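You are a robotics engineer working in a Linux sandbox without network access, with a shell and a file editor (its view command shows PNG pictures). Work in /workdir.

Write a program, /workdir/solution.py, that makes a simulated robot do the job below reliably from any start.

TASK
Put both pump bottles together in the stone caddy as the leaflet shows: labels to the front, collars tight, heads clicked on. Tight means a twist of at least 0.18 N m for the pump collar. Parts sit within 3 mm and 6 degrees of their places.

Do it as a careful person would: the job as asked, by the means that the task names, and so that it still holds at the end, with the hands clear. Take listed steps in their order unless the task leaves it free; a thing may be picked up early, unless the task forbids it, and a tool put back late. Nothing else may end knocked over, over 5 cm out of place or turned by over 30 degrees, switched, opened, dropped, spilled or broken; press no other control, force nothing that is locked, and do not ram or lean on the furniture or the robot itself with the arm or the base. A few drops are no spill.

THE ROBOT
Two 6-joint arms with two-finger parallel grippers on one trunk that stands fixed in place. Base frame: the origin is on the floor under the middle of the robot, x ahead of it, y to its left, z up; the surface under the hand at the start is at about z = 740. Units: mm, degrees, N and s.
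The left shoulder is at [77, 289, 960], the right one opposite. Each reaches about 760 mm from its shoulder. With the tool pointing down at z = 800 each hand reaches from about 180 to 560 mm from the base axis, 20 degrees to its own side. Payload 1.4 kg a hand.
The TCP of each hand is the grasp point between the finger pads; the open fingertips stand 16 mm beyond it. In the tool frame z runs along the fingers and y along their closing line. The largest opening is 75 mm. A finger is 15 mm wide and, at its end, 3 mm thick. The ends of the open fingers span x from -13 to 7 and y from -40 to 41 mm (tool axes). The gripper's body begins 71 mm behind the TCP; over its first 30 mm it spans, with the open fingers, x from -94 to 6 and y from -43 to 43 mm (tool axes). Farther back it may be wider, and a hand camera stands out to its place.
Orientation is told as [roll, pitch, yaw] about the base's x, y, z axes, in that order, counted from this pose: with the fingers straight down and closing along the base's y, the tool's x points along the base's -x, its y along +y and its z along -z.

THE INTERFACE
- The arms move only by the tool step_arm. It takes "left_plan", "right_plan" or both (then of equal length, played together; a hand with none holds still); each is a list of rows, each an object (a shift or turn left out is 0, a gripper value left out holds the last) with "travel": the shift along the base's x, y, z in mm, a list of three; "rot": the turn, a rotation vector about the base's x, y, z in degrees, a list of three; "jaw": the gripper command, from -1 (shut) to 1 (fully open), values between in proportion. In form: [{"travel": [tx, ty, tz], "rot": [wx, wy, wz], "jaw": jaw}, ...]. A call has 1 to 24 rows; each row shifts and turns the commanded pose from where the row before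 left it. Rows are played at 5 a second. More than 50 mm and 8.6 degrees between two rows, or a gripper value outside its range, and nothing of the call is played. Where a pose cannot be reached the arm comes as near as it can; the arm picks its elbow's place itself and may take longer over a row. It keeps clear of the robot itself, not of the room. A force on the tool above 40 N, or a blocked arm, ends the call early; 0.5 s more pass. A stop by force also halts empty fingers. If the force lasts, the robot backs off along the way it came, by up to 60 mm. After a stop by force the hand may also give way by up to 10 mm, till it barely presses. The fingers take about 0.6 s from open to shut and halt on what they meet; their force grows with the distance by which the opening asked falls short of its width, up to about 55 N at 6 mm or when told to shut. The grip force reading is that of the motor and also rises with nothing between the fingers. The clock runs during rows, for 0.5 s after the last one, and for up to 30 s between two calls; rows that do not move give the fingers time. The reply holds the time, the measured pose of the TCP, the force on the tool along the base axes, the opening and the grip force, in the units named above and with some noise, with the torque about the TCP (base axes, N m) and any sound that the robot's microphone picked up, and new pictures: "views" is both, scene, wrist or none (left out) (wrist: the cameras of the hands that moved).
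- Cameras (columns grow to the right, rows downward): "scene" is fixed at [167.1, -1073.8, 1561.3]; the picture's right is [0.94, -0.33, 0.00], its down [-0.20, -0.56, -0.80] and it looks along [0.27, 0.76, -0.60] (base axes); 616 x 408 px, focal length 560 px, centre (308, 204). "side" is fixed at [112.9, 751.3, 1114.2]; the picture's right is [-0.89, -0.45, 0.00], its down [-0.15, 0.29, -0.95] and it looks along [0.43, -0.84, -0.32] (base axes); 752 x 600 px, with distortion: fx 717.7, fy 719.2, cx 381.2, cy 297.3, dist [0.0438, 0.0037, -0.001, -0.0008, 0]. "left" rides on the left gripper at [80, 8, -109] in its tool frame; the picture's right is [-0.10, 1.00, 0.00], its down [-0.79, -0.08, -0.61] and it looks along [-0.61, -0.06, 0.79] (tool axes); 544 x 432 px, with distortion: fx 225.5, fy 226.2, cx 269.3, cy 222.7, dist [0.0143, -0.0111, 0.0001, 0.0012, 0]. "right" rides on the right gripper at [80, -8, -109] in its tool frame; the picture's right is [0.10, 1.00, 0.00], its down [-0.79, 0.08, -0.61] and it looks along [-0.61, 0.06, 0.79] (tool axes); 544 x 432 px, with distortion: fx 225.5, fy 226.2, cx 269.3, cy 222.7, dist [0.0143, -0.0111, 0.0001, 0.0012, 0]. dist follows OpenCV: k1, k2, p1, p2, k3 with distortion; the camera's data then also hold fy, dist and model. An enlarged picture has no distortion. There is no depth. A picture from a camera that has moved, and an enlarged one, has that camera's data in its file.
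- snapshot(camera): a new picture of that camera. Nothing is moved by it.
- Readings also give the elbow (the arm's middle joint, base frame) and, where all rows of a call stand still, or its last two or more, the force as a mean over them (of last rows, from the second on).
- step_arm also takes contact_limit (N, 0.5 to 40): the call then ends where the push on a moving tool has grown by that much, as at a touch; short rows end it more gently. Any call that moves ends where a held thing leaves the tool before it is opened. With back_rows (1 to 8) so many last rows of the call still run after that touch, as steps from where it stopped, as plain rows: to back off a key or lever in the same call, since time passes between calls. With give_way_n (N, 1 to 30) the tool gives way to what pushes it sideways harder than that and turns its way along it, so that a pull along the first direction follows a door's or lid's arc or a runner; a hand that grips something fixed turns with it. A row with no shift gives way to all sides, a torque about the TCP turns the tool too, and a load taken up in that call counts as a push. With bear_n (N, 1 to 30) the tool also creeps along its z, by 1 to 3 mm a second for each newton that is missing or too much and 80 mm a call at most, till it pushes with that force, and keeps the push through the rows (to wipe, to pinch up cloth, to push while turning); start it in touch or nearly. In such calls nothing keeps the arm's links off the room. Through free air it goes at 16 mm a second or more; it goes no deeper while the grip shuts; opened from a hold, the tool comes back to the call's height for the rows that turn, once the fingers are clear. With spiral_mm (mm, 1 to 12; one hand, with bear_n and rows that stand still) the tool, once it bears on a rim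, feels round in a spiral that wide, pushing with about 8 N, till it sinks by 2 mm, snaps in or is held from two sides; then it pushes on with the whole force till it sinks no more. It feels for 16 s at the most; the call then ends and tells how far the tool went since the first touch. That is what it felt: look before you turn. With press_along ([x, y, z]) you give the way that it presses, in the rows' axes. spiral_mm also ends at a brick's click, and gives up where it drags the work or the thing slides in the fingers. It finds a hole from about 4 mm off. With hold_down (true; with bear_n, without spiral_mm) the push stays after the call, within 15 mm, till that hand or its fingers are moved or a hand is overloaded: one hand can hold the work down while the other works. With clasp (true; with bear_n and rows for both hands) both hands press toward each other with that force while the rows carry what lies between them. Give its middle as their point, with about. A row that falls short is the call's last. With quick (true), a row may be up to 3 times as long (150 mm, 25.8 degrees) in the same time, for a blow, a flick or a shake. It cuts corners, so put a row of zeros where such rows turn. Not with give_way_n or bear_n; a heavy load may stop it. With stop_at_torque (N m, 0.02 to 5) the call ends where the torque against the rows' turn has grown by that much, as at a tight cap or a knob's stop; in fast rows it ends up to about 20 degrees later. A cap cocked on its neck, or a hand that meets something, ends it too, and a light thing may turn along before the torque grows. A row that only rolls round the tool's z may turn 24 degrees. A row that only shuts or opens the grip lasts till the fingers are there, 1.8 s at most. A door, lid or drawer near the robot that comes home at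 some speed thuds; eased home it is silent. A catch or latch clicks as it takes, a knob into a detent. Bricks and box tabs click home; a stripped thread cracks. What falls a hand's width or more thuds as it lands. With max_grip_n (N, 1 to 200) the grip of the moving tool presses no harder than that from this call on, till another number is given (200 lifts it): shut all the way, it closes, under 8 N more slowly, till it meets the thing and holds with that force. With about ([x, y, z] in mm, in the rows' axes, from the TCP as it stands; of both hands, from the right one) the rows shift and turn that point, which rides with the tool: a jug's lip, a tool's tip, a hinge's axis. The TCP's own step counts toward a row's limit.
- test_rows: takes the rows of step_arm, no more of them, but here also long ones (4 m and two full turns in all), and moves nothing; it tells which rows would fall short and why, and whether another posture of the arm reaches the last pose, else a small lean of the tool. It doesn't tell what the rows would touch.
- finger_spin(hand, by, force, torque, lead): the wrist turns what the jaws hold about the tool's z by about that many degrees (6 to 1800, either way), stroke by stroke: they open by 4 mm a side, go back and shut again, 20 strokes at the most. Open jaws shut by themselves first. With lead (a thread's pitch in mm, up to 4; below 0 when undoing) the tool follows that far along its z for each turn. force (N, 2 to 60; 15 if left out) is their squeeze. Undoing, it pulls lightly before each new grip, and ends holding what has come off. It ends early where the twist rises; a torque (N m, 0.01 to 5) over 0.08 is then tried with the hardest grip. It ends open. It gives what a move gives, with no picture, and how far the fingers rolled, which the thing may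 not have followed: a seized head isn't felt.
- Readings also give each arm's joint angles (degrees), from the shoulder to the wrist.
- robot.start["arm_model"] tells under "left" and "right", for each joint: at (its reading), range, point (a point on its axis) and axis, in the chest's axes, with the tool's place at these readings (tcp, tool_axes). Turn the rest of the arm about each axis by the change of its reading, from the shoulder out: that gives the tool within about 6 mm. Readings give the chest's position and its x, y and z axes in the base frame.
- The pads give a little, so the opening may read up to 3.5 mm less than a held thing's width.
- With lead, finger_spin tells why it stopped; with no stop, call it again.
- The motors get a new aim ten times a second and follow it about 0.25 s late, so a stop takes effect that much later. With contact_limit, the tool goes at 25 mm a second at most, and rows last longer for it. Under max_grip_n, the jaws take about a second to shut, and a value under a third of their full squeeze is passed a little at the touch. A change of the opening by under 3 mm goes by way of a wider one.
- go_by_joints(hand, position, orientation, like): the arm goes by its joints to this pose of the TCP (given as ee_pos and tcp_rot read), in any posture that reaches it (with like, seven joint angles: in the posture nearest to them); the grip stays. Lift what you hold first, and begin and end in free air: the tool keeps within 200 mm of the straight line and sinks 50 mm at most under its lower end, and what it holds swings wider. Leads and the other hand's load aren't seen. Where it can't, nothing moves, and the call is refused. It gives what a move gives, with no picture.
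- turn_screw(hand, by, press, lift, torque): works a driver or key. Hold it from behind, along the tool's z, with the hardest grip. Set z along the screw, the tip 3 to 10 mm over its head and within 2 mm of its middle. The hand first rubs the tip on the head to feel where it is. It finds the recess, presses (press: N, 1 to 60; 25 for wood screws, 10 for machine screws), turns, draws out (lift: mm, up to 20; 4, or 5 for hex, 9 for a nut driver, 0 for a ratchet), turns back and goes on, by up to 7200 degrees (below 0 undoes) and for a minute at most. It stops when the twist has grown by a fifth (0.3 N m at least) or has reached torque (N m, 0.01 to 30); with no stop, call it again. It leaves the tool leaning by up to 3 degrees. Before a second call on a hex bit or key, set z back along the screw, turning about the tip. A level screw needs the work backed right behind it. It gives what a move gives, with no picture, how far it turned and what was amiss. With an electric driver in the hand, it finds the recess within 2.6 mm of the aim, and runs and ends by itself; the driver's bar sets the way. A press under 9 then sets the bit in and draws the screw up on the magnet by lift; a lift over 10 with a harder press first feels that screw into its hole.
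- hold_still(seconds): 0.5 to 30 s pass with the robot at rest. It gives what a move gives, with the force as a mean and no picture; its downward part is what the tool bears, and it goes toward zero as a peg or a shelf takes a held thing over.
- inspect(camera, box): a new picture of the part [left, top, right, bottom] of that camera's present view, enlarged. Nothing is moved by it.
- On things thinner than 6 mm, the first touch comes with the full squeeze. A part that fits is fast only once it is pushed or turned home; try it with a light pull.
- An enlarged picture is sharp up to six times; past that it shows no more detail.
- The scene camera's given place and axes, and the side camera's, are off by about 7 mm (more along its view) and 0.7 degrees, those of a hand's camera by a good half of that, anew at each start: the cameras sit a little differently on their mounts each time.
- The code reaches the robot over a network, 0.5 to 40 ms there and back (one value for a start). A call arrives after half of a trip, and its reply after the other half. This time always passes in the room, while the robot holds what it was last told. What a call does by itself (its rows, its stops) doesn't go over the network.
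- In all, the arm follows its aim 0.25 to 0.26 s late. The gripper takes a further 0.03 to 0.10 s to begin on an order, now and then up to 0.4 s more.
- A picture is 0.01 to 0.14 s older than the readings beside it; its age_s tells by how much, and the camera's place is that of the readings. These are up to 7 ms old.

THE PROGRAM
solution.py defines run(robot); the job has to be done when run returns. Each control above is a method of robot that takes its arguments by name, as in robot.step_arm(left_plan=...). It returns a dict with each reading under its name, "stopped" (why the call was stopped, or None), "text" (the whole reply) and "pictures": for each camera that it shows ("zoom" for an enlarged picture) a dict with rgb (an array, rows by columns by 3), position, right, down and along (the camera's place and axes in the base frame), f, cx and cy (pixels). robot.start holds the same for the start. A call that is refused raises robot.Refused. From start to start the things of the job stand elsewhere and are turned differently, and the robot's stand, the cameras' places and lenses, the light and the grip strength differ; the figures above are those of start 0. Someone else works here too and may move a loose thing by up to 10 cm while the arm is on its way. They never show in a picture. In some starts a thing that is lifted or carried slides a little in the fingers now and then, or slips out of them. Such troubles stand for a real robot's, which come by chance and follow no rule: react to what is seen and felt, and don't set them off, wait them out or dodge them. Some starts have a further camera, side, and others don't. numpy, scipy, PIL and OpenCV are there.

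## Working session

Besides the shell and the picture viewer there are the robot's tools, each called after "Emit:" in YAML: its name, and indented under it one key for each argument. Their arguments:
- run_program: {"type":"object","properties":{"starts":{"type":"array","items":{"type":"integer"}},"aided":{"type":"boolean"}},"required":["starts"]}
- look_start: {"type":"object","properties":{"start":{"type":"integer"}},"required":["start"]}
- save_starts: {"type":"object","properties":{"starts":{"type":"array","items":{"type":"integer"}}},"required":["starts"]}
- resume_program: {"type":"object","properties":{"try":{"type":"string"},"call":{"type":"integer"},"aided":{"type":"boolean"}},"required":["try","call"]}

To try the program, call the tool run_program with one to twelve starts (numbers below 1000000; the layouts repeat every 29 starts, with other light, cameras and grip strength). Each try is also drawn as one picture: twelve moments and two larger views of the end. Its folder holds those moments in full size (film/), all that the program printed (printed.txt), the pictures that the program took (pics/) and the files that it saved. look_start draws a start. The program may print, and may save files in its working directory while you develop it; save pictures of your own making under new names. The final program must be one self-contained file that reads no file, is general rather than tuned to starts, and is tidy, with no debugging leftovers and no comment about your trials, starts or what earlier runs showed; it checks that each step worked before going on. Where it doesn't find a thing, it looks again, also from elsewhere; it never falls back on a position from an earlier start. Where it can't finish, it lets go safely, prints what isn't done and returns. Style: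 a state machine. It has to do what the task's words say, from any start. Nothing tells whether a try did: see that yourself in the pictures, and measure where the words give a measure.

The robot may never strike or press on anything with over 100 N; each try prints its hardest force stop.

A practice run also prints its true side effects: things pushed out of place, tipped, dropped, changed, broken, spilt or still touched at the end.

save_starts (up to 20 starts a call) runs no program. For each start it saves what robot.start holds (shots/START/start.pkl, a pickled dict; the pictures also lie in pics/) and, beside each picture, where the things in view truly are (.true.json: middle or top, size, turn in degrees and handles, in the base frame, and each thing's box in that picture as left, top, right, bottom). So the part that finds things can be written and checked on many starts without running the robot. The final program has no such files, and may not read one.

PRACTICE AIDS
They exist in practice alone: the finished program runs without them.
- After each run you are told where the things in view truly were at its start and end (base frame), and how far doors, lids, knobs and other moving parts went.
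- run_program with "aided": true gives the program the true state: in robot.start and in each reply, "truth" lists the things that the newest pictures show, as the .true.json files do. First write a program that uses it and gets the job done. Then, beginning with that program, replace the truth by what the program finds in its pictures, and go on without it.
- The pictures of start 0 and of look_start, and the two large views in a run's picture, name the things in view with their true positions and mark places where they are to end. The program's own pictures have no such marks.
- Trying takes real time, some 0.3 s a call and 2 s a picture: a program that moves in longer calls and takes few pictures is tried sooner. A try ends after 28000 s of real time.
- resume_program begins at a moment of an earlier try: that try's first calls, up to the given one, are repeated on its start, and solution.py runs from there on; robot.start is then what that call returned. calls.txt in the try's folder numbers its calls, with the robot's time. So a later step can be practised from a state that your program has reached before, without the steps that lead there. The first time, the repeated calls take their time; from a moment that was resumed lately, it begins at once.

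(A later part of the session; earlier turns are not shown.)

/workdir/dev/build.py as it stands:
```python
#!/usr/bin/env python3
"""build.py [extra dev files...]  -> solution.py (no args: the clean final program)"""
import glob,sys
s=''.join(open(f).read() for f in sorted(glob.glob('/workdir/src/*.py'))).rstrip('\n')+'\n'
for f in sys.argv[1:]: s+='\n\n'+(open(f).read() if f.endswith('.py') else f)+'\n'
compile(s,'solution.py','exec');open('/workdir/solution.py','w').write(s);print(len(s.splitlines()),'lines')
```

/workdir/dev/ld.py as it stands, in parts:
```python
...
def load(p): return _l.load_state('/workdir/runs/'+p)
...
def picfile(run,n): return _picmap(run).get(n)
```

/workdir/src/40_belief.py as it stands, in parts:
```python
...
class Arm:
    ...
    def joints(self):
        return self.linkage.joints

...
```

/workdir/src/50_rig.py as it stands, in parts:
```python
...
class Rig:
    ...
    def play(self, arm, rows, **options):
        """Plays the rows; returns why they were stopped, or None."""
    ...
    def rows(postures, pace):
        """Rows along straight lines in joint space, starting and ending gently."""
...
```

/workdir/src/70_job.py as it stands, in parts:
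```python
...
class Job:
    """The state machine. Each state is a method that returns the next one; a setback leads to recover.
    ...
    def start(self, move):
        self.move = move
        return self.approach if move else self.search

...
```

Emit:
run_program:
  starts: [8,15,18,14,19,6]
  aided: true

```text
start 8: the program ran to its end; ended at 746 s after 629 calls; force stops 0; side effects: none; picture: runs/026_start8/film.png
truly, at the start (base frame, mm): stone caddy middle [466.0, -25.0, 756.0], turned 172.0 degrees; hand wash bottle middle [521.0, 123.0, 794.0], turned -59.0 degrees; pump barrel middle [443.0, -374.0, 751.0], turned 57.0 degrees; pump spring middle [451.0, -182.0, 753.0], turned 83.0 degrees; pump piston middle [575.0, -158.0, 764.0], turned 86.0 degrees; dish soap bottle middle [572.0, 242.0, 794.0], turned -110.0 degrees; pump barrel middle [335.0, -335.0, 751.0], turned 152.0 degrees; pump spring middle [507.0, -165.0, 753.0], turned -143.0 degrees; pump piston middle [317.0, -227.0, 764.0], turned -19.0 degrees; pump collar middle [333.0, 92.0, 755.0], turned -64.0 degrees; pump head middle [430.0, 216.0, 752.0], turned 120.0 degrees; pump collar middle [343.0, 170.0, 755.0], turned -59.0 degrees; pump head middle [344.0, 331.0, 752.0], turned -123.0 degrees; pump stand middle [572.0, -265.0, 778.0], turned -90.0 degrees
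truly, at the end (base frame, mm): stone caddy middle [466.0, -25.0, 756.0], turned 172.0 degrees; hand wash bottle middle [518.0, -32.0, 802.0], turned 171.0 degrees; pump barrel middle [415.0, -18.0, 815.0], turned -179.0 degrees; pump spring middle [415.0, -17.0, 843.0], turned 116.0 degrees; pump piston middle [415.0, -19.0, 880.0], turned -25.0 degrees; dish soap bottle middle [414.0, -18.0, 802.0], turned 171.0 degrees; pump barrel middle [518.0, -32.0, 815.0], turned 171.0 degrees; pump spring middle [519.0, -31.0, 843.0], turned -30.0 degrees; pump piston middle [518.0, -32.0, 880.0], turned -60.0 degrees; pump collar middle [414.0, -18.0, 858.0], turned -54.0 degrees; pump head middle [520.0, -22.0, 906.0], turned 172.0 degrees; pump collar middle [518.0, -32.0, 858.0], turned -100.0 degrees; pump head middle [416.0, -8.0, 906.0], turned 172.0 degrees; pump stand middle [572.0, -265.0, 778.0], turned -90.0 degrees
Setback in insert: the green does not go in.
Setback in approach: the right hand was held back.
Both pump bottles are put together.

start 15: the program ran to its end; ended at 790 s after 686 calls; force stops 0; side effects: none; picture: runs/026_start15/film.png
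truly, at the start (base frame, mm): stone caddy middle [574.0, -157.0, 756.0], turned -80.0 degrees; hand wash bottle middle [789.0, -66.0, 794.0], turned -81.0 degrees; pump barrel middle [770.0, -445.0, 752.0], turned 43.0 degrees; pump spring middle [411.0, -112.0, 753.0], turned -101.0 degrees; pump piston middle [764.0, -292.0, 764.0], turned 1.0 degrees; dish soap bottle middle [590.0, 62.0, 794.0], turned -86.0 degrees; pump barrel middle [481.0, -380.0, 752.0], turned 129.0 degrees; pump spring middle [461.0, -301.0, 753.0], turned -154.0 degrees; pump piston middle [450.0, -534.0, 764.0], turned -153.0 degrees; pump collar middle [455.0, -35.0, 755.0], turned -15.0 degrees; pump head middle [498.0, 114.0, 752.0], turned -106.0 degrees; pump collar middle [498.0, 38.0, 755.0], turned -66.0 degrees; pump head middle [506.0, 203.0, 752.0], turned -105.0 degrees; pump stand middle [672.0, -415.0, 778.0], turned -90.0 degrees
truly, at the end (base frame, mm): stone caddy middle [574.0, -157.0, 756.0], turned -80.0 degrees; hand wash bottle middle [565.0, -106.0, 802.0], turned -80.0 degrees; pump barrel middle [583.0, -208.0, 815.0], turned 42.0 degrees; pump spring middle [583.0, -207.0, 843.0], turned -32.0 degrees; pump piston middle [565.0, -106.0, 880.0], turned -29.0 degrees; dish soap bottle middle [583.0, -208.0, 802.0], turned -80.0 degrees; pump barrel middle [565.0, -106.0, 815.0], turned 65.0 degrees; pump spring middle [565.0, -107.0, 843.0], turned -89.0 degrees; pump piston middle [583.0, -208.0, 880.0], turned -113.0 degrees; pump collar middle [583.0, -208.0, 858.0], turned -37.0 degrees; pump head middle [573.0, -210.0, 906.0], turned -80.0 degrees; pump collar middle [565.0, -106.0, 858.0], turned -96.0 degrees; pump head middle [554.0, -108.0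, 906.0], turned -80.0 degrees
Setback in approach: the collar is not where it was.
Both pump bottles are put together.

start 18: the program ran to its end; ended at 878 s after 716 calls; force stops 0; side effects: none; picture: runs/026_start18/film.png
truly, at the start (base frame, mm): stone caddy middle [600.0, -12.0, 756.0], turned -94.0 degrees; hand wash bottle middle [760.0, 59.0, 794.0], turned -57.0 degrees; pump barrel middle [544.0, -216.0, 752.0], turned 69.0 degrees; pump spring middle [471.0, -97.0, 753.0], turned 173.0 degrees; pump piston middle [710.0, -97.0, 764.0], turned -151.0 degrees; dish soap bottle middle [663.0, 255.0, 794.0], turned -114.0 degrees; pump barrel middle [554.0, -405.0, 752.0], turned 179.0 degrees; pump spring middle [757.0, -319.0, 753.0], turned 158.0 degrees; pump piston middle [416.0, -138.0, 764.0], turned -106.0 degrees; pump collar middle [436.0, -25.0, 755.0], turned -12.0 degrees; pump head middle [555.0, 262.0, 752.0], turned -110.0 degrees; pump collar middle [494.0, 179.0, 755.0], turned 24.0 degrees; pump head middle [445.0, 314.0, 752.0], turned -59.0 degrees
truly, at the end (base frame, mm): stone caddy middle [600.0, -12.0, 756.0], turned -94.0 degrees; hand wash bottle middle [603.0, 40.0, 802.0], turned -94.0 degrees; pump barrel middle [597.0, -64.0, 815.0], turned 69.0 degrees; pump spring middle [603.0, 39.0, 843.0], turned 176.0 degrees; pump piston middle [597.0, -65.0, 880.0], turned 151.0 degrees; dish soap bottle middle [597.0, -64.0, 802.0], turned -95.0 degrees; pump barrel middle [604.0, 40.0, 815.0], turned 103.0 degrees; pump spring middle [598.0, -64.0, 843.0], turned -104.0 degrees; pump piston middle [604.0, 40.0, 880.0], turned -52.0 degrees; pump collar middle [603.0, 40.0, 858.0], turned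 -49.0 degrees; pump head middle [593.0, 41.0, 906.0], turned -94.0 degrees; pump collar middle [597.0, -64.0, 858.0], turned -31.0 degrees; pump head middle [586.0, -63.0, 905.0], turned -97.0 degrees
Both pump bottles are put together.

start 14: the program ran to its end; ended at 592 s after 683 calls; force stops 0; side effects: none; picture: runs/026_start14/film.png
truly, at the start (base frame, mm): stone caddy middle [534.0, -132.0, 756.0], turned 121.0 degrees; hand wash bottle middle [451.0, 47.0, 794.0], turned -61.0 degrees; pump barrel middle [473.0, -348.0, 751.0], turned -165.0 degrees; pump spring middle [477.0, -495.0, 753.0], turned 44.0 degrees; pump piston middle [314.0, -168.0, 764.0], turned 25.0 degrees; dish soap bottle middle [616.0, 57.0, 794.0], turned -145.0 degrees; pump barrel middle [383.0, -461.0, 751.0], turned -91.0 degrees; pump spring middle [390.0, -358.0, 753.0], turned 35.0 degrees; pump piston middle [430.0, -558.0, 764.0], turned 106.0 degrees; pump collar middle [361.0, -79.0, 755.0], turned -119.0 degrees; pump head middle [467.0, 167.0, 752.0], turned -33.0 degrees; pump collar middle [350.0, 137.0, 755.0], turned -86.0 degrees; pump head middle [361.0, 241.0, 752.0], turned -69.0 degrees; pump stand middle [572.0, -365.0, 778.0], turned -90.0 degrees
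truly, at the end (base frame, mm): stone caddy middle [534.0, -132.0, 756.0], turned 121.0 degrees; hand wash bottle middle [561.0, -177.0, 802.0], turned 119.0 degrees; pump barrel middle [560.0, -177.0, 815.0], turned 128.0 degrees; pump spring middle [561.0, -178.0, 843.0], turned 83.0 degrees; pump piston middle [508.0, -87.0, 880.0], turned 100.0 degrees; dish soap bottle middle [508.0, -87.0, 802.0], turned 121.0 degrees; pump barrel middle [508.0, -88.0, 815.0], turned 39.0 degrees; pump spring middle [507.0, -88.0, 843.0], turned 130.0 degrees; pump piston middle [560.0, -177.0, 880.0], turned 91.0 degrees; pump collar middle [561.0, -177.0, 858.0], turned -170.0 degrees; pump head middle [467.0, 167.0, 752.0], turned -33.0 degrees; pump collar middle [508.0, -87.0, 864.0], turned -121.0 degrees; pump head middle [361.0, 241.0, 752.0], turned -69.0 degrees; pump stand middle [572.0, -365.0, 778.0], turned -90.0 degrees
Setback in approach: the right hand was held back.
Setback in tighten: the right hand was held back.
Setback in tighten: the right hand was held back.
Setback in tighten: the right hand was held back.
Setback in tighten: the right hand was held back.
Setback in tighten: the right hand was held back.
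Setback in tighten: the right hand was held back.
Setback in tighten: the right hand was held back.
Setback in tighten: the right hand was held back.
Setback in tighten: the right hand was held back.
Setback in tighten: the right hand was held back.
Setback in tighten: the right hand was held back.
Setback in tighten: the right hand was held back.
Setback in tighten: the right hand was held back.
Setback in tighten: the right hand was held back.
Setback in tighten: the right hand was held back.
Setback in tighten: the right hand was held back.
Setback in tighten: the right hand was held back.
Setback in tighten: the right hand was held back.
Setback in tighten: the right hand was held back.
Setback in tighten: the right hand was held back.
Not done: the head is not in place on the amber side; the head is not in place on the green side; the collar of the green bottle is not fast.

start 19: the program ran to its end; ended at 715 s after 596 calls; force stops 0; side effects: none; picture: runs/026_start19/film.png
truly, at the start (base frame, mm): stone caddy middle [427.0, -218.0, 756.0], turned -101.0 degrees; hand wash bottle middle [537.0, -65.0, 794.0], turned 84.0 degrees; pump barrel middle [599.0, -220.0, 752.0], turned 110.0 degrees; pump spring middle [542.0, -508.0, 753.0], turned 127.0 degrees; pump piston middle [321.0, -433.0, 764.0], turned -21.0 degrees; dish soap bottle middle [460.0, 78.0, 794.0], turned 148.0 degrees; pump barrel middle [411.0, -490.0, 752.0], turned 161.0 degrees; pump spring middle [509.0, -436.0, 753.0], turned 50.0 degrees; pump piston middle [555.0, -582.0, 764.0], turned -175.0 degrees; pump collar middle [380.0, -41.0, 755.0], turned 60.0 degrees; pump head middle [440.0, 169.0, 752.0], turned -102.0 degrees; pump collar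 middle [353.0, 112.0, 755.0], turned 142.0 degrees; pump head middle [330.0, 254.0, 752.0], turned -89.0 degrees; pump stand middle [572.0, -365.0, 778.0], turned -90.0 degrees
truly, at the end (base frame, mm): stone caddy middle [427.0, -218.0, 756.0], turned -101.0 degrees; hand wash bottle middle [437.0, -167.0, 802.0], turned -102.0 degrees; pump barrel middle [417.0, -269.0, 815.0], turned 29.0 degrees; pump spring middle [438.0, -167.0, 843.0], turned 134.0 degrees; pump piston middle [437.0, -166.0, 880.0], turned -73.0 degrees; dish soap bottle middle [418.0, -269.0, 802.0], turned -101.0 degrees; pump barrel middle [437.0, -166.0, 815.0], turned 35.0 degrees; pump spring middle [417.0, -269.0, 843.0], turned -47.0 degrees; pump piston middle [418.0, -269.0, 880.0], turned 165.0 degrees; pump collar middle [418.0, -269.0, 858.0], turned 9.0 degrees; pump head middle [427.0, -165.0, 906.0], turned -98.0 degrees; pump collar middle [437.0, -167.0, 858.0], turned -11.0 degrees; pump head middle [407.0, -268.0, 905.0], turned -99.0 degrees; pump stand middle [572.0, -365.0, 778.0], turned -90.0 degrees
Both pump bottles are put together.

start 6: the program ran to its end; ended at 832 s after 682 calls; force stops 0; side effects: none; picture: runs/026_start6/film.png
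truly, at the start (base frame, mm): stone caddy middle [490.0, -134.0, 756.0], turned -170.0 degrees; hand wash bottle middle [502.0, 54.0, 794.0], turned 103.0 degrees; pump barrel middle [791.0, -299.0, 752.0], turned 52.0 degrees; pump spring middle [519.0, -447.0, 753.0], turned -13.0 degrees; pump piston middle [414.0, -443.0, 764.0], turned -76.0 degrees; dish soap bottle middle [733.0, 151.0, 794.0], turned -107.0 degrees; pump barrel middle [417.0, -517.0, 751.0], turned 29.0 degrees; pump spring middle [404.0, 8.0, 753.0], turned 42.0 degrees; pump piston middle [655.0, -102.0, 764.0], turned 11.0 degrees; pump collar middle [431.0, 62.0, 755.0], turned 14.0 degrees; pump head middle [590.0, 248.0, 752.0], turned -66.0 degrees; pump collar middle [522.0, 160.0, 755.0], turned -95.0 degrees; pump head middle [385.0, 243.0, 752.0], turned -106.0 degrees; pump stand middle [622.0, -315.0, 778.0], turned -90.0 degrees
truly, at the end (base frame, mm): stone caddy middle [490.0, -134.0, 756.0], turned -170.0 degrees; hand wash bottle middle [541.0, -125.0, 802.0], turned -172.0 degrees; pump barrel middle [541.0, -125.0, 815.0], turned 9.0 degrees; pump spring middle [438.0, -142.0, 843.0], turned 126.0 degrees; pump piston middle [541.0, -126.0, 880.0], turned 75.0 degrees; dish soap bottle middle [439.0, -142.0, 802.0], turned -172.0 degrees; pump barrel middle [438.0, -143.0, 815.0], turned 66.0 degrees; pump spring middle [540.0, -125.0, 843.0], turned 6.0 degrees; pump piston middle [439.0, -142.0, 880.0], turned -88.0 degrees; pump collar middle [541.0, -125.0, 858.0], turned -14.0 degrees; pump head middle [539.0, -115.0, 906.0], turned -170.0 degrees; pump collar middle [439.0, -143.0, 858.0], turned 130.0 degrees; pump head middle [437.0, -132.0, 906.0],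 turned -172.0 degrees; pump stand middle [620.0, -317.0, 778.0], turned -91.0 degrees
Setback in carry: the right arm was stopped: stopped in row 8 (right hand): the held thing left the tool; the commanded pose is now the measured one.
Both pump bottles are put together.
```

```bash
cd /workdir; cat dev/L dev/R; grep -n -B7 "SETBACK" runs/026_start14/log.txt | cut -c1-260 | head -50
```

```text
#!/bin/bash
# L run_start [regex] : compact log
sed -E 's/(left|right) joints allow a turn about the tool.s z of: \[[^]]*\]//; s/ +/ /g' /workdir/runs/$1/log.txt | grep -E "${2:-.}" | cut -c1-${W:-210}
#!/bin/bash
# R run_start from to [regex]
W=${W:-200} /workdir/dev/L $1 "${4:-.}" | awk -v a=$2 -v b=$3 '{n=substr($1,2)+0; if (n>=a && n<=b) print}'
898-[392 t450 c61]     right 2 rows [-0.4 -1.2 -1.3]  -> [ 561.8 -177.1  871.8] F [-2.   0.2 -0.9] T [0.01, 0.0, 0.02] gap 55.6 0.0  right joints allow a turn about the tool's z of: [70.0, -40.0]
899-[393 t452 c61]     right 5 rows [ 0.8 -0.4 69.2]  -> [ 592.  -170.9  953.9] F [-10.7  -0.4  -3.7] T [0.17, -0.87, 0.04] gap 55.6 0.0  right joints allow a turn about the tool's z of: [0.0, -40.0]
900-[393 t452 c61] SEAT collar [  -0.3    0.1   95.5   -0.5   -0.3 -109.9] tilt 0.5 True
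901-[393 t452 c61] == choose
902-[393 t452 c62] MOVE collar green right hold 0 cost 0.58 final True lean 18.0 from [336. 145. 755.] to [496. -80.] pick [58. 60. 63. 38.  9. 34.]
903-[393 t452 c62] == approach
904-[394 t455 c62]     right 13 rows [-251.8  324.8 -146.2]  -> [312.4 147.4 799.1] F [1.4 1.9 1. ] T [0.0, 0.06, 0.05] gap 55.6 0.0  right joints allow a turn about the tool's z of: [80.0, -160.0]
905:[394 t455 c62] SETBACK approach the right hand was held back
--
993-[433 t489 c65]        collar at [495.6 -81.4 864.9] tilt 0.7 yaw -18.1 TRUE d=[-11.4   6.6   0.9] tilt 0 yaw -121.0
994-[433 t489 c65]   fit 376 side collar m0.99 s0.91 x1 step [-1.2 -5.6  1.4 -0.4  0.3 -0.4] scale 3.5
995-[433 t489 c65]        collar at [495.6 -81.4 864.9] tilt 0.3 yaw -18.5 TRUE d=[-11.4   6.6   0.9] tilt 0 yaw -121.0
996-[433 t489 c65] SEAT collar [   0.     0.   102.1   -0.2   -0.2 -139.8] tilt 0.22 False
997-[433 t489 c65] == choose
998-[433 t489 c65] == tighten
999-[434 t494 c65]     right 16 rows [ 3.6 -2.1 -6.3]  -> [524.7 -72.4 943. ] F [ 5.3  3.2 -0.8] T [0.23, -0.44, 0.01] gap 55.5 0.1  right joints allow a turn about the tool's z of: [10.0, -40.0]
1000:[434 t494 c65] SETBACK tighten the right hand was held back
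--
1010-[442 t495 c66]   blob scene grey [ 256. -333.] 1020 []
1011-[444 t495 c66]   blob right grey [776. -23.] 11299 [('barrel', 2232, 83)]
1012-[445 t495 c66]   blob right grey [256. -79.] 1066 [('head', 1301, 0), ('collar', 983, 0)]
1013-[445 t495 c66] KNOWN {} lea[ 762 -330]t3 cad[ 522 -124]t3 sta[ 562 -358]t3 hea[346 249]t3 hea[452 175]t3
1014-[445 t495 c66] == choose
1015-[445 t495 c66] == tighten
1016-[446 t498 c66]     right 6 rows [-39.  -20.3 -14.1]  -> [ 538.1  -99.5 1021.4] F [ 0.2  0.3 -2.9] T [0.4, -0.95, -0.01] gap 55.5 0.2  right hand out of reach, approached as far as the arm can: row 3 (row 3: joint 4 at its end (1 is at the shoulder); short
1017:[446 t498 c66] SETBACK tighten the right hand was held back
--
1026-[451 t500 c67]        caddy at [ 522.  -124.5  755.7] tilt 0.1 yaw 121.1 TRUE d=[-12.    7.5  -0.3] tilt 0 yaw 121.0
1027-[454 t500 c67]   blob scene grey [ 256. -334.] 1029 []
1028-[456 t500 c67]   blob right grey [ 256. -111.] 1277 [('head', 1594, 0), ('collar', 1251, 0)]
1029-[456 t500 c67] KNOWN {} lea[ 762 -330]t3 cad[ 522 -124]t3 sta[ 562 -358]t3 hea[346 249]t3 hea[452 175]t3
1030-[456 t500 c67] == choose
1031-[456 t500 c67] == tighten
1032-[457 t502 c67]     right 3 rows [-22.5  20.8 -80.5]  -> [512.1 -90.  970.1] F [-1.5 -0.1 -1.5] T [0.32, -0.72, 0.01] gap 55.5 0.0  right hand out of reach, approached as far as the arm can: row 2 (row 2: joint 4 at its end (1 is at the shoulder); short by
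1033:[457 t502 c67] SETBACK tighten the right hand was held back
--
1048-[468 t503 c69] == tighten
1049-[469 t506 c69]     right 2 rows [ -7.6   7.3 -30.2]  -> [504.1 -84.8 946.8] F [-5.5 -2.7 -3.7] T [0.35, -0.72, 0.01] gap 55.5 0.1  right hand out of reach, approached as far as the arm can: row 2 (row 2: joint 4 at its end (1 is at the shoulder); short by
1050-[470 t506 c69]   fit 386 right green m0.87 s0.31 x2 step [ 1.1  1.1 -0.6  0.  -0.  -0. ] scale 4.0
1051-[470 t506 c69]        green at [494.4 -80.7 802.1] tilt 0.2 yaw 121.5 TRUE d=[-12.6   7.3   0.1] tilt 0 yaw 121.0
1052-[470 t506 c69]   fit 387 right collar m0.86 s0.51 x1 step [ 0.4 -0.2  0.4  0.   0.1 -0.1] scale 4.9
1053-[470 t506 c69]        collar at [494.4 -80.9 864.9] tilt 0.4 yaw -18.4 TRUE d=[-12.6   7.1   0.9] tilt 0 yaw -121.0
1054-[471 t507 c69]     right 4 rows [  0.7   2.6 -39.9]  -> [480.4 -94.  906.3] F [4.  2.  1.1] T [0.01, -0.01, 0.01] gap 55.5 0.1  right joints allow a turn about the tool's z of: [30.0, -40.0]
1055:[471 t507 c69] SETBACK tighten the right hand was held back
--
1065-[479 t509 c70]   blob scene grey [ 256. -336.] 1065 []
1066-[481 t509 c70]   blob right grey [701. -73.] 6260 [('barrel', 2447, 83)]
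1067-[482 t509 c70]   blob right grey [ 258. -103.] 1247 [('head', 1363, 0), ('collar', 1146, 0)]
1068-[482 t509 c71] KNOWN {} lea[ 762 -330]t3 cad[ 522 -124]t3 sta[ 562 -358]t3 hea[346 249]t3 hea[452 175]t3
1069-[482 t509 c71] == choose
```

View /workdir/runs/026_start14/film.png

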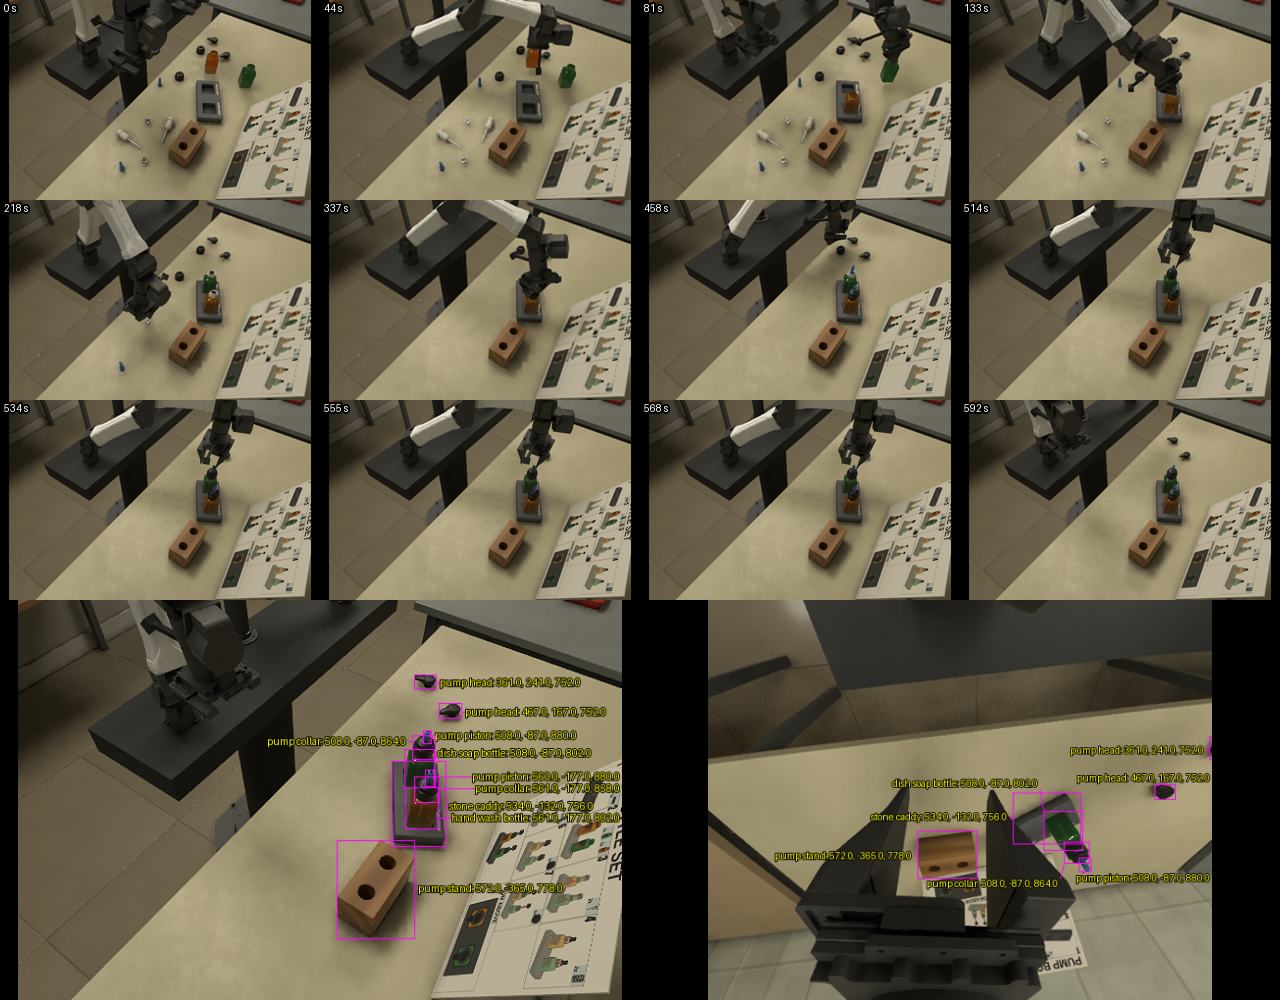

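```bash
cd /workdir; cat src/30_arm.py; W=420 dev/R 026_start14 385 394 rows; W=520 dev/R 026_start14 430 485 rows; sed -n '393,394p;434,436p' runs/026_start14/calls.txt | cut -c1-300
```

```text
# ---------------------------------------------------------------------------- kinematics

HANDS = ("left", "right")
SIDE = {"left": 1, "right": -1}
SHOULDER = {"left": np.array([60.0, 300.0, 960.0]), "right": np.array([60.0, -300.0, 960.0])}
UPPER_ARM, FOREARM, WRIST, SHOULDER_OFFSET, FOREARM_BEND = 264.0, 252.24, 74.0, 20.0, 13.76
WRIST_TO_TCP = np.array([44.0, 0.0, 166.3])
LOWEST = np.array([-148.0, -88.0, 20.0, -88.0, -88.0, -118.0])
HIGHEST = np.array([148.0, 118.0, 175.0, 88.0, 88.0, 118.0])
STIFFNESS = np.array([300.0, 300, 300, 20, 20, 20])  # N m per radian
TOOL_DOWN = spin(Y, 180)


def links(joints):
    """The poses of upper arm, forearm, wrist and tool, seen from the shoulder, for one posture or many."""
    upper = spin(Z, joints[..., 0]) @ shift(x=SHOULDER_OFFSET) @ spin(Y, joints[..., 1])
    forearm = upper @ shift(z=UPPER_ARM) @ spin(Y, joints[..., 2] - FOREARM_BEND)
    wrist = forearm @ shift(z=FOREARM) @ spin(Y, joints[..., 3] + FOREARM_BEND)
    tool = wrist @ shift(z=WRIST) @ spin(X, joints[..., 4]) @ spin(Z, joints[..., 5]) @ shift(*WRIST_TO_TCP)
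    return upper, forearm, wrist, tool


def forward(joints):
    return links(joints)[-1]


def inverse(tools):
    """Joint angles for tool poses seen from the shoulder. Beyond reach the elbow comes out under its range."""
    turn = tools[..., :3, :3]
    wrist = tools[..., :3, 3] - turn @ WRIST_TO_TCP
    bearing = np.arctan2(wrist[..., 1], wrist[..., 0])
    cos, sin = np.cos(bearing)[..., None], np.sin(bearing)[..., None]
    outward, across = cos * turn[..., 0, :] + sin * turn[..., 1, :], cos * turn[..., 1, :] - sin * turn[..., 0, :]
    pitch = np.arctan2(outward[..., 2], turn[..., 2, 2]) % (2 * math.pi)
    out = np.hypot(wrist[..., 0], wrist[..., 1]) - SHOULDER_OFFSET - WRIST * np.sin(pitch)
    high = wrist[..., 2] - WRIST * np.cos(pitch)
    stretch = (out ** 2 + high ** 2 - UPPER_ARM ** 2 - FOREARM ** 2) / (2 * UPPER_ARM * FOREARM)
    bend = np.arccos(np.clip(stretch, -1, 1))
    upper = np.arctan2(out, high) - np.arctan2(FOREARM * np.sin(bend), UPPER_ARM + FOREARM * np.cos(bend))
    elbow = bend + FOREARM_BEND * DEG - np.maximum(stretch - 1, 0)
    sideways, roll = -np.arcsin(np.clip(across[..., 2], -1, 1)), np.arctan2(across[..., 0], across[..., 1])
    return np.degrees(np.stack([bearing, upper, elbow, pitch - upper - elbow, sideways, roll], -1))


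def yielding(joints, force, point):
    """How far the soft joints give way to an upward force at a point seen from the shoulder."""
    steps = forward(joints + 0.01 * np.eye(6)) @ inv(forward(joints))
    levers = (apply(steps, [point])[:, 0, 2] - point[2]) / (10 * DEG)
    return np.degrees(force * levers / STIFFNESS)


def leeway(joints):
    """Degrees left to the nearest joint limit; a nearly straight elbow counts by the reach that is left."""
    room = np.minimum(joints - LOWEST, HIGHEST - joints).min(-1)
    bend = np.maximum(joints[..., 2] - FOREARM_BEND, 0)
    return np.minimum(room, 0.0196 * bend ** 2 - 1)


# Sections of a finger: z, x of its sloping edge, thickness. Its straight edge is at FINGER_FRONT.
FINGER = np.array([[16, -6, 2.5], [-12, -31, 6.5], [-27, -45, 13], [-40, -60, 19], [-51, -94, 24], [-68, -94, 24]])
FINGER_FRONT = 6.0
PAD = np.array([-1.5, 0.0, 8.0])
FULL_GAP = 75.0
TIP_BALLS = 16
LINK_BALLS = [np.array([(0, 0, z, 48.0) for z in np.linspace(0, UPPER_ARM, 6)]),
              np.array([(0, 0, z, 45.0) for z in np.linspace(50, FOREARM, 5)]),
              np.array([(50, 0, 0, 45.0), (50, 0, WRIST, 45.0)])]


@functools.lru_cache
def hand_balls(gap):
    """Balls (x, y, z, radius) in the tool frame that fill the fingers, the gripper and its camera.

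    They are the more generous the farther they lie from the pads, where the pose is known best.
    The first TIP_BALLS of them are the fingertips.
    """
    balls = []
    for z in (14.5, 9, 3, -4, -12, -22, -33, -45, -58):
        back, thick = (np.interp(-z, -FINGER[:, 0], FINGER[:, k]) for k in (1, 2))
        count = 2 + int((FINGER_FRONT - back - thick) / max(14, 1.3 * thick))
        for x in np.linspace(back + thick / 2, FINGER_FRONT - thick / 2, count):
            balls += [(x, side * (gap + thick) / 2, z, thick / 2) for side in (-1, 1)]
    balls += [(-88, side * (gap / 2 + y), -58, 8) for side in (-1, 1) for y in (5, 19)]
    balls += [(x, y, -78, 15) for x in (-84, -58, -31, -5) for y in (-32, -11, 11, 32)]
    balls += [(-44, 0, z, 30) for z in (-105, -135, -165)] + [(-83, 0, -98, 18)]
    balls += [(x, 0, -120, 12) for x in (0, 20, 40, 60)]
    balls += [(88 + x, y, z - 120, 7.5) for x, z in ((8, 1), (-1, 8), (-8, -1), (1, -8)) for y in (-13, 0, 13)]
    balls = np.array(balls, float)
    balls[:, 3] += 0.025 * norm(balls[:, [0, 2]] - PAD[[0, 2]], axis=1)
    return balls


def aloft(tools, height):
    """Tool poses drawn back upwards, as steeply as open fingers can slide off what is between them."""
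    closing, raised = tools[..., :3, Y], np.array(tools)
    raised[..., :3, 3] += height * unit(UP - closing * closing[..., 2:])
    return raised


def place_balls(poses, balls):
    places = apply(poses, balls[:, :3])
    return np.concatenate([places, np.broadcast_to(balls[:, 3:], places.shape[:-1] + (1,))], -1)


[385 t444 c61] right 17 rows [ 3.8 -8.5 1.2] -> [ 563.3 -176.5 872.2] F [10. 1.3 0.5] T [0.02, 0.03, 0.0] gap 55.3 0.1 
[386 t445 c61] right 1 rows [0 0 0] {'max_grip_n': 30} -> [ 563.2 -175.7 873.8] F [-7.6 -1.2 -0.8] T [0.09, -0.03, 0.05] gap 41.0 31.1 
[387 t448 c61] right 16 rows [-1.8 0.3 1.3] {'stop_at_torque': 0.35} -> [ 562.8 -175.4 874.6] F [ 0. -0.5 0.7] T [-0.01, 0.0, 0.03] gap 40.6 30.3 STOP stopped in row 7 (right hand): the torque grew by the amount asked; the commanded pose is now the measured one | stopped in row 7 (right hand): the torque grew by the amount asked; the commanded pose is now the measured one
[388 t449 c61] right 1 rows [0 0 0] -> [ 562.3 -175.3 873.5] F [ 3.9 0.5 -0.1] T [0.0, -0.03, 0.0] gap 55.6 0.1 
[392 t450 c61] right 2 rows [-0.4 -1.2 -1.3] -> [ 561.8 -177.1 871.8] F [-2. 0.2 -0.9] T [0.01, 0.0, 0.02] gap 55.6 0.0 
[393 t452 c61] right 5 rows [ 0.8 -0.4 69.2] -> [ 592. -170.9 953.9] F [-10.7 -0.4 -3.7] T [0.17, -0.87, 0.04] gap 55.6 0.0 
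[394 t455 c62] right 13 rows [-251.8 324.8 -146.2] -> [312.4 147.4 799.1] F [1.4 1.9 1. ] T [0.0, 0.06, 0.05] gap 55.6 0.0 
[430 t489 c64] right 5 rows [-0.6 -0.9 69.3] -> [504.5 -80.5 947.8] F [-0.1 0.5 0. ] T [0.04, -0.09, -0.11] gap 53.1 0.0 
[434 t494 c65] right 16 rows [ 3.6 -2.1 -6.3] -> [524.7 -72.4 943. ] F [ 5.3 3.2 -0.8] T [0.23, -0.44, 0.01] gap 55.5 0.1 
[435 t494 c65] right 1 rows [0 0 0] -> [524.2 -72.9 941.9] F [ 2.6 1.8 -0.2] T [0.25, -0.49, -0.05] gap 55.5 0.0 
[436 t495 c65] right 2 rows [ 3.4 2.2 10.1] -> [546.7 -60.6 956.3] F [-3.2 -1.5 -7.2] T [0.52, -1.07, 0.01] gap 55.5 0.1 
[446 t498 c66] right 6 rows [-39. -20.3 -14.1] -> [ 538.1 -99.5 1021.4] F [ 0.2 0.3 -2.9] T [0.4, -0.95, -0.01] gap 55.5 0.2 right hand out of reach, approached as far as the arm can: row 3 (row 3: joint 4 at its end (1 is at the shoulder); short by 21.0 mm and 2.0 degrees) | 
[447 t499 c66] right 1 rows [0 0 0] -> [ 537.6 -99.6 1019.7] F [-0.4 0.6 -1.8] T [0.44, -0.95, 0.01] gap 55.5 0.1 
[448 t500 c66] right 2 rows [-2.4 -0.3 9.4] -> [ 528.5 -102.4 1022.7] F [-2. -1.6 -4.2] T [0.39, -0.84, 0.08] gap 55.5 0.0 
[457 t502 c67] right 3 rows [-22.5 20.8 -80.5] -> [512.1 -90. 970.1] F [-1.5 -0.1 -1.5] T [0.32, -0.72, 0.01] gap 55.5 0.0 right hand out of reach, approached as far as the arm can: row 2 (row 2: joint 4 at its end (1 is at the shoulder); short by 9.0 mm and 2.0 degrees) | 
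[458 t502 c67] right 1 rows [0 0 0] -> [512. -90.1 970. ] F [-1.2 0.6 -2.5] T [0.34, -0.75, -0.01] gap 55.5 0.1 
[459 t503 c67] right 2 rows [-0.8 -0.1 10. ] -> [513.6 -89.7 972.3] F [-7.8 -3.1 -6.3] T [0.37, -0.86, -0.04] gap 55.5 0.1 right hand out of reach, approached as far as the arm can: row 2 (row 2: joint 4 at its end (1 is at the shoulder); short by 6.0 mm and 0.0 degrees) | 
[469 t506 c69] right 2 rows [ -7.6 7.3 -30.2] -> [504.1 -84.8 946.8] F [-5.5 -2.7 -3.7] T [0.35, -0.72, 0.01] gap 55.5 0.1 right hand out of reach, approached as far as the arm can: row 2 (row 2: joint 4 at its end (1 is at the shoulder); short by 7.0 mm and 2.0 degrees) | 
[471 t507 c69] right 4 rows [ 0.7 2.6 -39.9] -> [480.4 -94. 906.3] F [4. 2. 1.1] T [0.01, -0.01, 0.01] gap 55.5 0.1 
[472 t508 c69] right 1 rows [0 0 0] -> [480.1 -94.3 905.4] F [3.1 1.3 1. ] T [0.01, 0.05, 0.01] gap 55.5 0.4 
[473 t509 c69] right 3 rows [-10.1 -5.9 19.2] -> [490.8 -89.8 921.8] F [ 2.6 1.6 -1.7] T [0.31, -0.66, 0.02] gap 55.5 0.1 
[483 t512 c71] right 2 rows [14.6 7.5 19.8] -> [490.8 -89.7 921.8] F [ 1.3 1.1 -1.4] T [0.31, -0.68, -0.04] gap 55.5 0.0 right hand out of reach, approached as far as the arm can: row 1 (row 1: joint 4 at its end (1 is at the shoulder); short by 14.0 mm and 1.0 degrees) | 
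[484 t512 c71] right 1 rows [0 0 0] -> [490.8 -89.7 921.8] F [ 1.7 1.4 -2.1] T [0.33, -0.67, -0.02] gap 55.5 0.1 
[485 t513 c71] right 2 rows [ 0.7 0. 10. ] -> [491.1 -90.5 926.1] F [ 2.7 1.9 -1.5] T [0.29, -0.64, 0.01] gap 55.5 0.0 right hand out of reach, approached as far as the arm can: row 2 (row 2: joint 4 at its end (1 is at the shoulder); short by 6.0 mm and 0.0 degrees) | 
393 451.9 s step_arm
394 455.4 s step_arm
434 493.6 s step_arm
435 494.3 s step_arm
436 495.4 s step_arm
```

```bash
cd /workdir; export OMP_NUM_THREADS=1 OPENBLAS_NUM_THREADS=1; cat dev/ld.py; ls runs/026_start14/st | sort -n | tail -50 | tr '\n' ' '; cat > tmp/s.py <<'E'
from dev.ld import *
import glob,os
for f in ['393_choose','433_choose','434_recover','445_choose','446_recover','456_choose','457_recover','468_choose','471_recover','482_choose','483_recover']:
    j=load(f'026_start14/st/{f}.pkl');a=j.arm
    print(f,a.joints,a.aim,a.linkage.offsets)
E
python -m tmp.s; W=300 dev/L 026_start8 "SETBACK"
```

```text
from dev.lib import *
import dev.lib as _l, pickle as _pickle
_l._pickle=_pickle
class Spy: pass
_l.Spy=Spy
exec(open('/workdir/dev/state.py').read(),_l.__dict__)
def load(p): return _l.load_state('/workdir/runs/'+p)
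import glob as _glob
@functools.lru_cache
def _picmap(run):
    ns=[int(l.split()[0]) for l in open(f'/workdir/runs/{run}/calls.txt') if 'inspect' in l or 'snapshot' in l]
    fs=sorted((f for f in _glob.glob(f'/workdir/runs/{run}/pics/*.png') if '/000_' not in f),key=lambda f:int(f.split('/')[-1].split('_')[0]))
    return {n:f[:-4] for n,f in zip(ns,fs)}
def picfile(run,n): return _picmap(run).get(n)
468_choose.pkl 468_tighten.pkl 471_recover.pkl 482_choose.pkl 482_tighten.pkl 483_recover.pkl 494_choose.pkl 494_tighten.pkl 495_recover.pkl 506_choose.pkl 506_tighten.pkl 507_recover.pkl 518_choose.pkl 518_tighten.pkl 521_recover.pkl 532_choose.pkl 532_tighten.pkl 535_recover.pkl 546_choose.pkl 546_tighten.pkl 549_recover.pkl 560_choose.pkl 560_tighten.pkl 561_recover.pkl 572_choose.pkl 572_tighten.pkl 575_recover.pkl 586_choose.pkl 586_tighten.pkl 589_recover.pkl 600_choose.pkl 600_tighten.pkl 601_recover.pkl 612_choose.pkl 612_tighten.pkl 613_recover.pkl 624_choose.pkl 624_tighten.pkl 627_recover.pkl 638_choose.pkl 638_tighten.pkl 641_recover.pkl 652_choose.pkl 652_tighten.pkl 653_recover.pkl 664_choose.pkl 664_tighten.pkl 667_recover.pkl 678_choose.pkl 678_tighten.pkl 393_choose [ 10.35  57.15  27.09  76.51 -24.66 -71.82] [ 10.35  57.15  27.09  76.51 -24.66 -71.82] [ 0.49  0.73 -0.5   4.5   1.43 -0.2 ]
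433_choose [26.21 42.55 53.57 64.71  9.21 38.45] [26.26 42.61 53.43 64.8   9.28 38.44] [ 0.46  0.95 -0.55  4.52  1.37 -0.21]
434_recover [ 26.49  53.74  34.12  79.77 -13.18 -75.62] [ 26.14  54.03  33.29  84.91 -13.64 -75.7 ] [ 0.46  0.95 -0.55  4.52  1.37 -0.21]
445_choose [ 26.59  54.62  30.53  76.33 -13.01 -75.52] [ 26.59  55.36  29.24  77.05 -13.13 -75.54] [ 0.45  0.97 -0.57  4.51  1.38 -0.22]
446_recover [ 23.63  46.1   31.74  79.98 -11.6  -73.82] [ 23.63  46.1   31.74  79.98 -11.6  -73.82] [ 0.45  0.97 -0.57  4.51  1.38 -0.22]
456_choose [ 23.75  43.46  35.56  79.88 -11.6  -73.68] [ 23.76  44.33  34.17  80.64 -11.62 -73.67] [ 0.45  1.01 -0.54  4.42  1.36 -0.24]
457_recover [ 25.29  48.45  37.45  81.22 -12.96 -71.14] [ 25.29  48.45  37.45  81.22 -12.96 -71.14] [ 0.45  1.01 -0.54  4.42  1.36 -0.24]
468_choose [ 25.31  47.49  39.    80.36 -12.91 -71.01] [ 25.24  48.16  37.55  80.77 -12.97 -71.01] [ 0.45  1.   -0.52  4.41  1.35 -0.28]
471_recover [ 26.36  50.6   47.6   79.84 -13.25 -69.64] [ 26.27  50.59  47.64  73.48 -13.42 -69.63] [ 0.45  1.   -0.52  4.41  1.35 -0.27]
482_choose [ 26.22  50.79  43.74  80.8  -13.31 -69.42] [ 26.22  51.41  42.57  81.38 -13.33 -69.38] [ 0.44  0.98 -0.51  4.41  1.35 -0.27]
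483_recover [ 26.21  51.6   42.2   81.64 -13.36 -69.4 ] [ 26.21  51.6   42.2   81.64 -13.36 -69.4 ] [ 0.44  0.98 -0.51  4.41  1.35 -0.27]
[150 t127 c26] SETBACK insert the green does not go in
[457 t528 c69] SETBACK approach the right hand was held back
```

```bash
cd /workdir; export OMP_NUM_THREADS=1 OPENBLAS_NUM_THREADS=1; W=200 dev/R 026_start14 0 90 'right.*rows'; cat > tmp/s.py <<'E'
from dev.ld import *
import glob,os
for f in sorted(glob.glob('runs/026_start14/st/*'),key=lambda f:int(f.split('/')[-1].split('_')[0]))[:34]:
    j=load(f[5:]);a=j.scene.arms[1]
    if a.aim[3]>70: print(f[-16:],a.joints,a.aim)
j=load('026_start8/st/457_recover.pkl');a=j.arm;print(a.joints,a.aim,a.linkage.offsets)
print(picfile('026_start14',437),[ (n,picfile('026_start14',n)) for n in range(437,446)])
E
python -m tmp.s; W=300 dev/R 026_start8 452 459 "rows|MOVE"
```

```text
[2 t4 c0] right 3 rows [-69.8 24.7 -7.8] -> [ 233. -331.5 1002.9] F [ 2. -1.7 2.2] T [-0.01, 0.07, 0.03] gap 75.2 0.0 
[60 t27 c17] right 6 rows [-12.1 96.5 78. ] -> [ 223.5 -233.6 1081.4] F [ 0.2 -0.9 -1.2] T [0.03, -0.01, 0.07] gap 75.2 0.0 
[65 t32 c20] right 5 rows [148.1 0.2 25.1] -> [ 370.2 -233.2 1105.2] F [-3. 0. -3.3] T [-0.01, 0.01, 0.03] gap 75.2 0.2 
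[69 t39 c23] right 15 rows [ 88.5 284.4 -209.1] -> [459.7 49.6 896.4] F [6.2 2.1 0.2] T [-0.04, 0.02, -0.04] gap 48.2 0.0 
[71 t40 c23] right 2 rows [ -5.2 1.4 -11.8] -> [453.4 50.4 883.6] F [ 9.5 2.6 -0.2] T [0.05, 0.02, -0.01] gap 48.2 0.0 
[72 t41 c23] right 3 rows [ 0.6 0.6 -24.6] -> [454.9 51.6 862.6] F [ 0.5 -0.1 0.6] T [-0.01, 0.03, 0.0] gap 48.2 0.1 
[74 t42 c23] right 1 rows [-3.2 0.5 -5.2] -> [451.1 52.9 855.1] F [ 9.2 2.4 -1. ] T [-0.1, 0.06, -0.07] gap 48.2 0.0 
[75 t42 c23] right 1 rows [0 0 0] {'max_grip_n': 55} -> [449.7 53.9 856.1] F [-1.7 -0.9 0.4] T [0.05, 0.06, 0.01] gap 31.8 53.1 
[76 t44 c23] right 4 rows [-1.6 1.5 40.7] -> [450. 54.4 894.6] F [-1.3 -0.8 -1.3] T [0.0, -0.01, 0.02] gap 31.8 53.1 
[78 t49 c24] right 24 rows [ 140.2 -148.6 60.7] -> [590.1 -94.4 955.1] F [-4.4 -2.4 -2.5] T [0.02, -0.04, 0.09] gap 31.8 53.5 
[79 t52 c24] right 12 rows [-35. -65.1 -54.2] -> [ 554.3 -158.8 899.9] F [ 4.9 4.4 -1.1] T [-0.02, 0.03, 0.04] gap 31.8 53.5 
[81 t53 c24] right 3 rows [-0.6 -0.8 -3.8] -> [ 554.3 -159.5 897.7] F [-5. -5.3 -0.6] T [0.04, 0.0, 0.01] gap 31.8 52.3 
[83 t54 c24] right 1 rows [-0.1 -0.1 -3.4] -> [ 552.9 -159.7 893.1] F [-5.8 -6. -0.7] T [0.01, 0.02, 0.03] gap 31.8 53.3 
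[84 t55 c24] right 1 rows [ 0.5 -0.1 0.3] -> [ 553.3 -159.6 893.7] F [-2.5 -1.8 -0.1] T [0.02, 0.05, -0.01] gap 31.8 53.4 
[85 t56 c24] right 1 rows [ 0.4 -0.1 -6. ] -> [ 554.2 -159.9 888. ] F [-7.3 -6.3 -0.8] T [0.03, 0.0, 0.0] gap 31.8 53.0 
[89 t57 c24] right 2 rows [ 2.1 -6.7 -6.1] -> [ 556.1 -166.6 881.6] F [5.6 4.3 0.2] T [-0.01, 0.0, 0.01] gap 31.8 52.6 
[90 t60 c24] right 12 rows [ 0.1 -0. -8.9] -> [ 556.8 -167.1 873.3] F [ 3.6 3. -0.5] T [-0.02, 0.01, -0.02] gap 31.8 53.2 
st/68_choose.pkl [12.11  4.55 70.72 81.44 -0.12 -0.22] [12.05  4.81 70.31 81.75 -0.04 -0.1 ]
st/97_choose.pkl [27.3  57.54 46.01 75.39 55.28 94.63] [27.4  57.84 45.58 75.72 55.41 94.73]
st/105_grasp.pkl [-10.46 -19.93 114.87  75.27  -0.16  -0.35] [-10.14 -19.96 114.91  75.13  -0.06  -0.14]
t/110_insert.pkl [-10.46 -19.93 114.89  75.24  -0.16  -0.35] [-10.14 -19.96 114.91  75.13  -0.06  -0.14]
t/130_choose.pkl [-10.46 -20.03 114.95  75.18  -0.16  -0.35] [-10.14 -19.96 114.91  75.13  -0.06  -0.14]
t/251_choose.pkl [25.1  50.84 41.77 71.02  2.11 19.77] [25.09 50.96 41.51 71.15  2.09 19.67]
t/393_choose.pkl [ 10.35  57.15  27.09  76.51 -24.66 -71.82] [ 10.35  57.15  27.09  76.51 -24.66 -71.82]
[57.19 47.31 77.38 45.23 11.   75.  ] [57.04 50.69 70.18 50.33 12.04 74.06] [-0.12  1.17 -1.18  5.94 -0.74  0.43]
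/workdir/runs/026_start14/pics/480_zoom [(437, '/workdir/runs/026_start14/pics/480_zoom'), (438, '/workdir/runs/026_start14/pics/481_zoom'), (439, '/workdir/runs/026_start14/pics/482_zoom'), (440, '/workdir/runs/026_start14/pics/483_side'), (441, '/workdir/runs/026_start14/pics/484_scene'), (442, '/workdir/runs/026_start14/pics/485_zoom'), (443, '/workdir/runs/026_start14/pics/486_right'), (444, '/workdir/runs/026_start14/pics/487_zoom'), (445, '/workdir/runs/026_start14/pics/488_zoom')]
[455 t520 c68] right 1 rows [ 1.7 -2.3 0. ] -> [522.4 -24.5 874.9] F [-8.1 -3.6 -1.1] T [0.08, -0.04, -0.02] gap 55.8 0.0 
[456 t522 c68] right 5 rows [ 1.7 0.4 70.2] -> [532.3 -19.6 948.4] F [-6.9 -2.2 -2.4] T [0.16, -0.26, 0.01] gap 55.8 0.1 
[456 t522 c69] MOVE collar green right hold 0 cost 0.53 final True lean 12.0 from [332. 92. 755.] to [414. -18.] pick [57. 54. 73. 44. 12. 74.]
[457 t528 c69] right 22 rows [-210.8 135.2 -139.8] -> [312.4 110. 805.3] F [-0.3 -2. 0.5] T [0.0, 0.03, 0.06] gap 55.8 0.1 
[458 t528 c69] right 1 rows [0 0 0] -> [312.3 109.9 805.2] F [1.5 1.3 0.3] T [0.01, 0.04, 0.03] gap 55.8 0.0 
[459 t530 c69] right 4 rows [-9.3 -7. 36.4] -> [304.7 103.7 840.6] F [ 1.8 2.1 -1.4] T [-0.02, -0.04, 0.01] gap 55.8 0.1 
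```

```bash
cd /workdir; cat > exp/j4.py <<'E'
def run(robot):
    job=Job(robot);a=job.scene.arms[1];rig=job.rig
    def go(q):
        rig.play(a,rig.rows([a.aim,q],1.0));a.aim=np.array(q,float);r=rig.reply
        print(q,'->',a.joints.round(1),r['right_joint angles'],r['right_contact_force'],r['right_ft_torque'],'OOR' if 'out of reach' in r['text'] else '')
    print([(j['range']) for j in robot.start['arm_model']['right']['joints']] if 'joints' in robot.start['arm_model']['right'] else robot.start['arm_model']['right'])
    for q4 in (76,80,83,86): go([0,0,80,q4,0,0])
    for q4 in (76,80,83,86): go([0,0,80,q4,-13,-75])
    for q4 in (72,76,80,83,86): go([26,40,30,q4,-13,-75])
    for q4 in (76,80,83,86): go([26,40,30,q4,0,0])
    for q3 in (50,40,26,22): go([26,40,q3,60,0,0])
E
python dev/build.py exp/j4.py
```

```text
2382 lines
```

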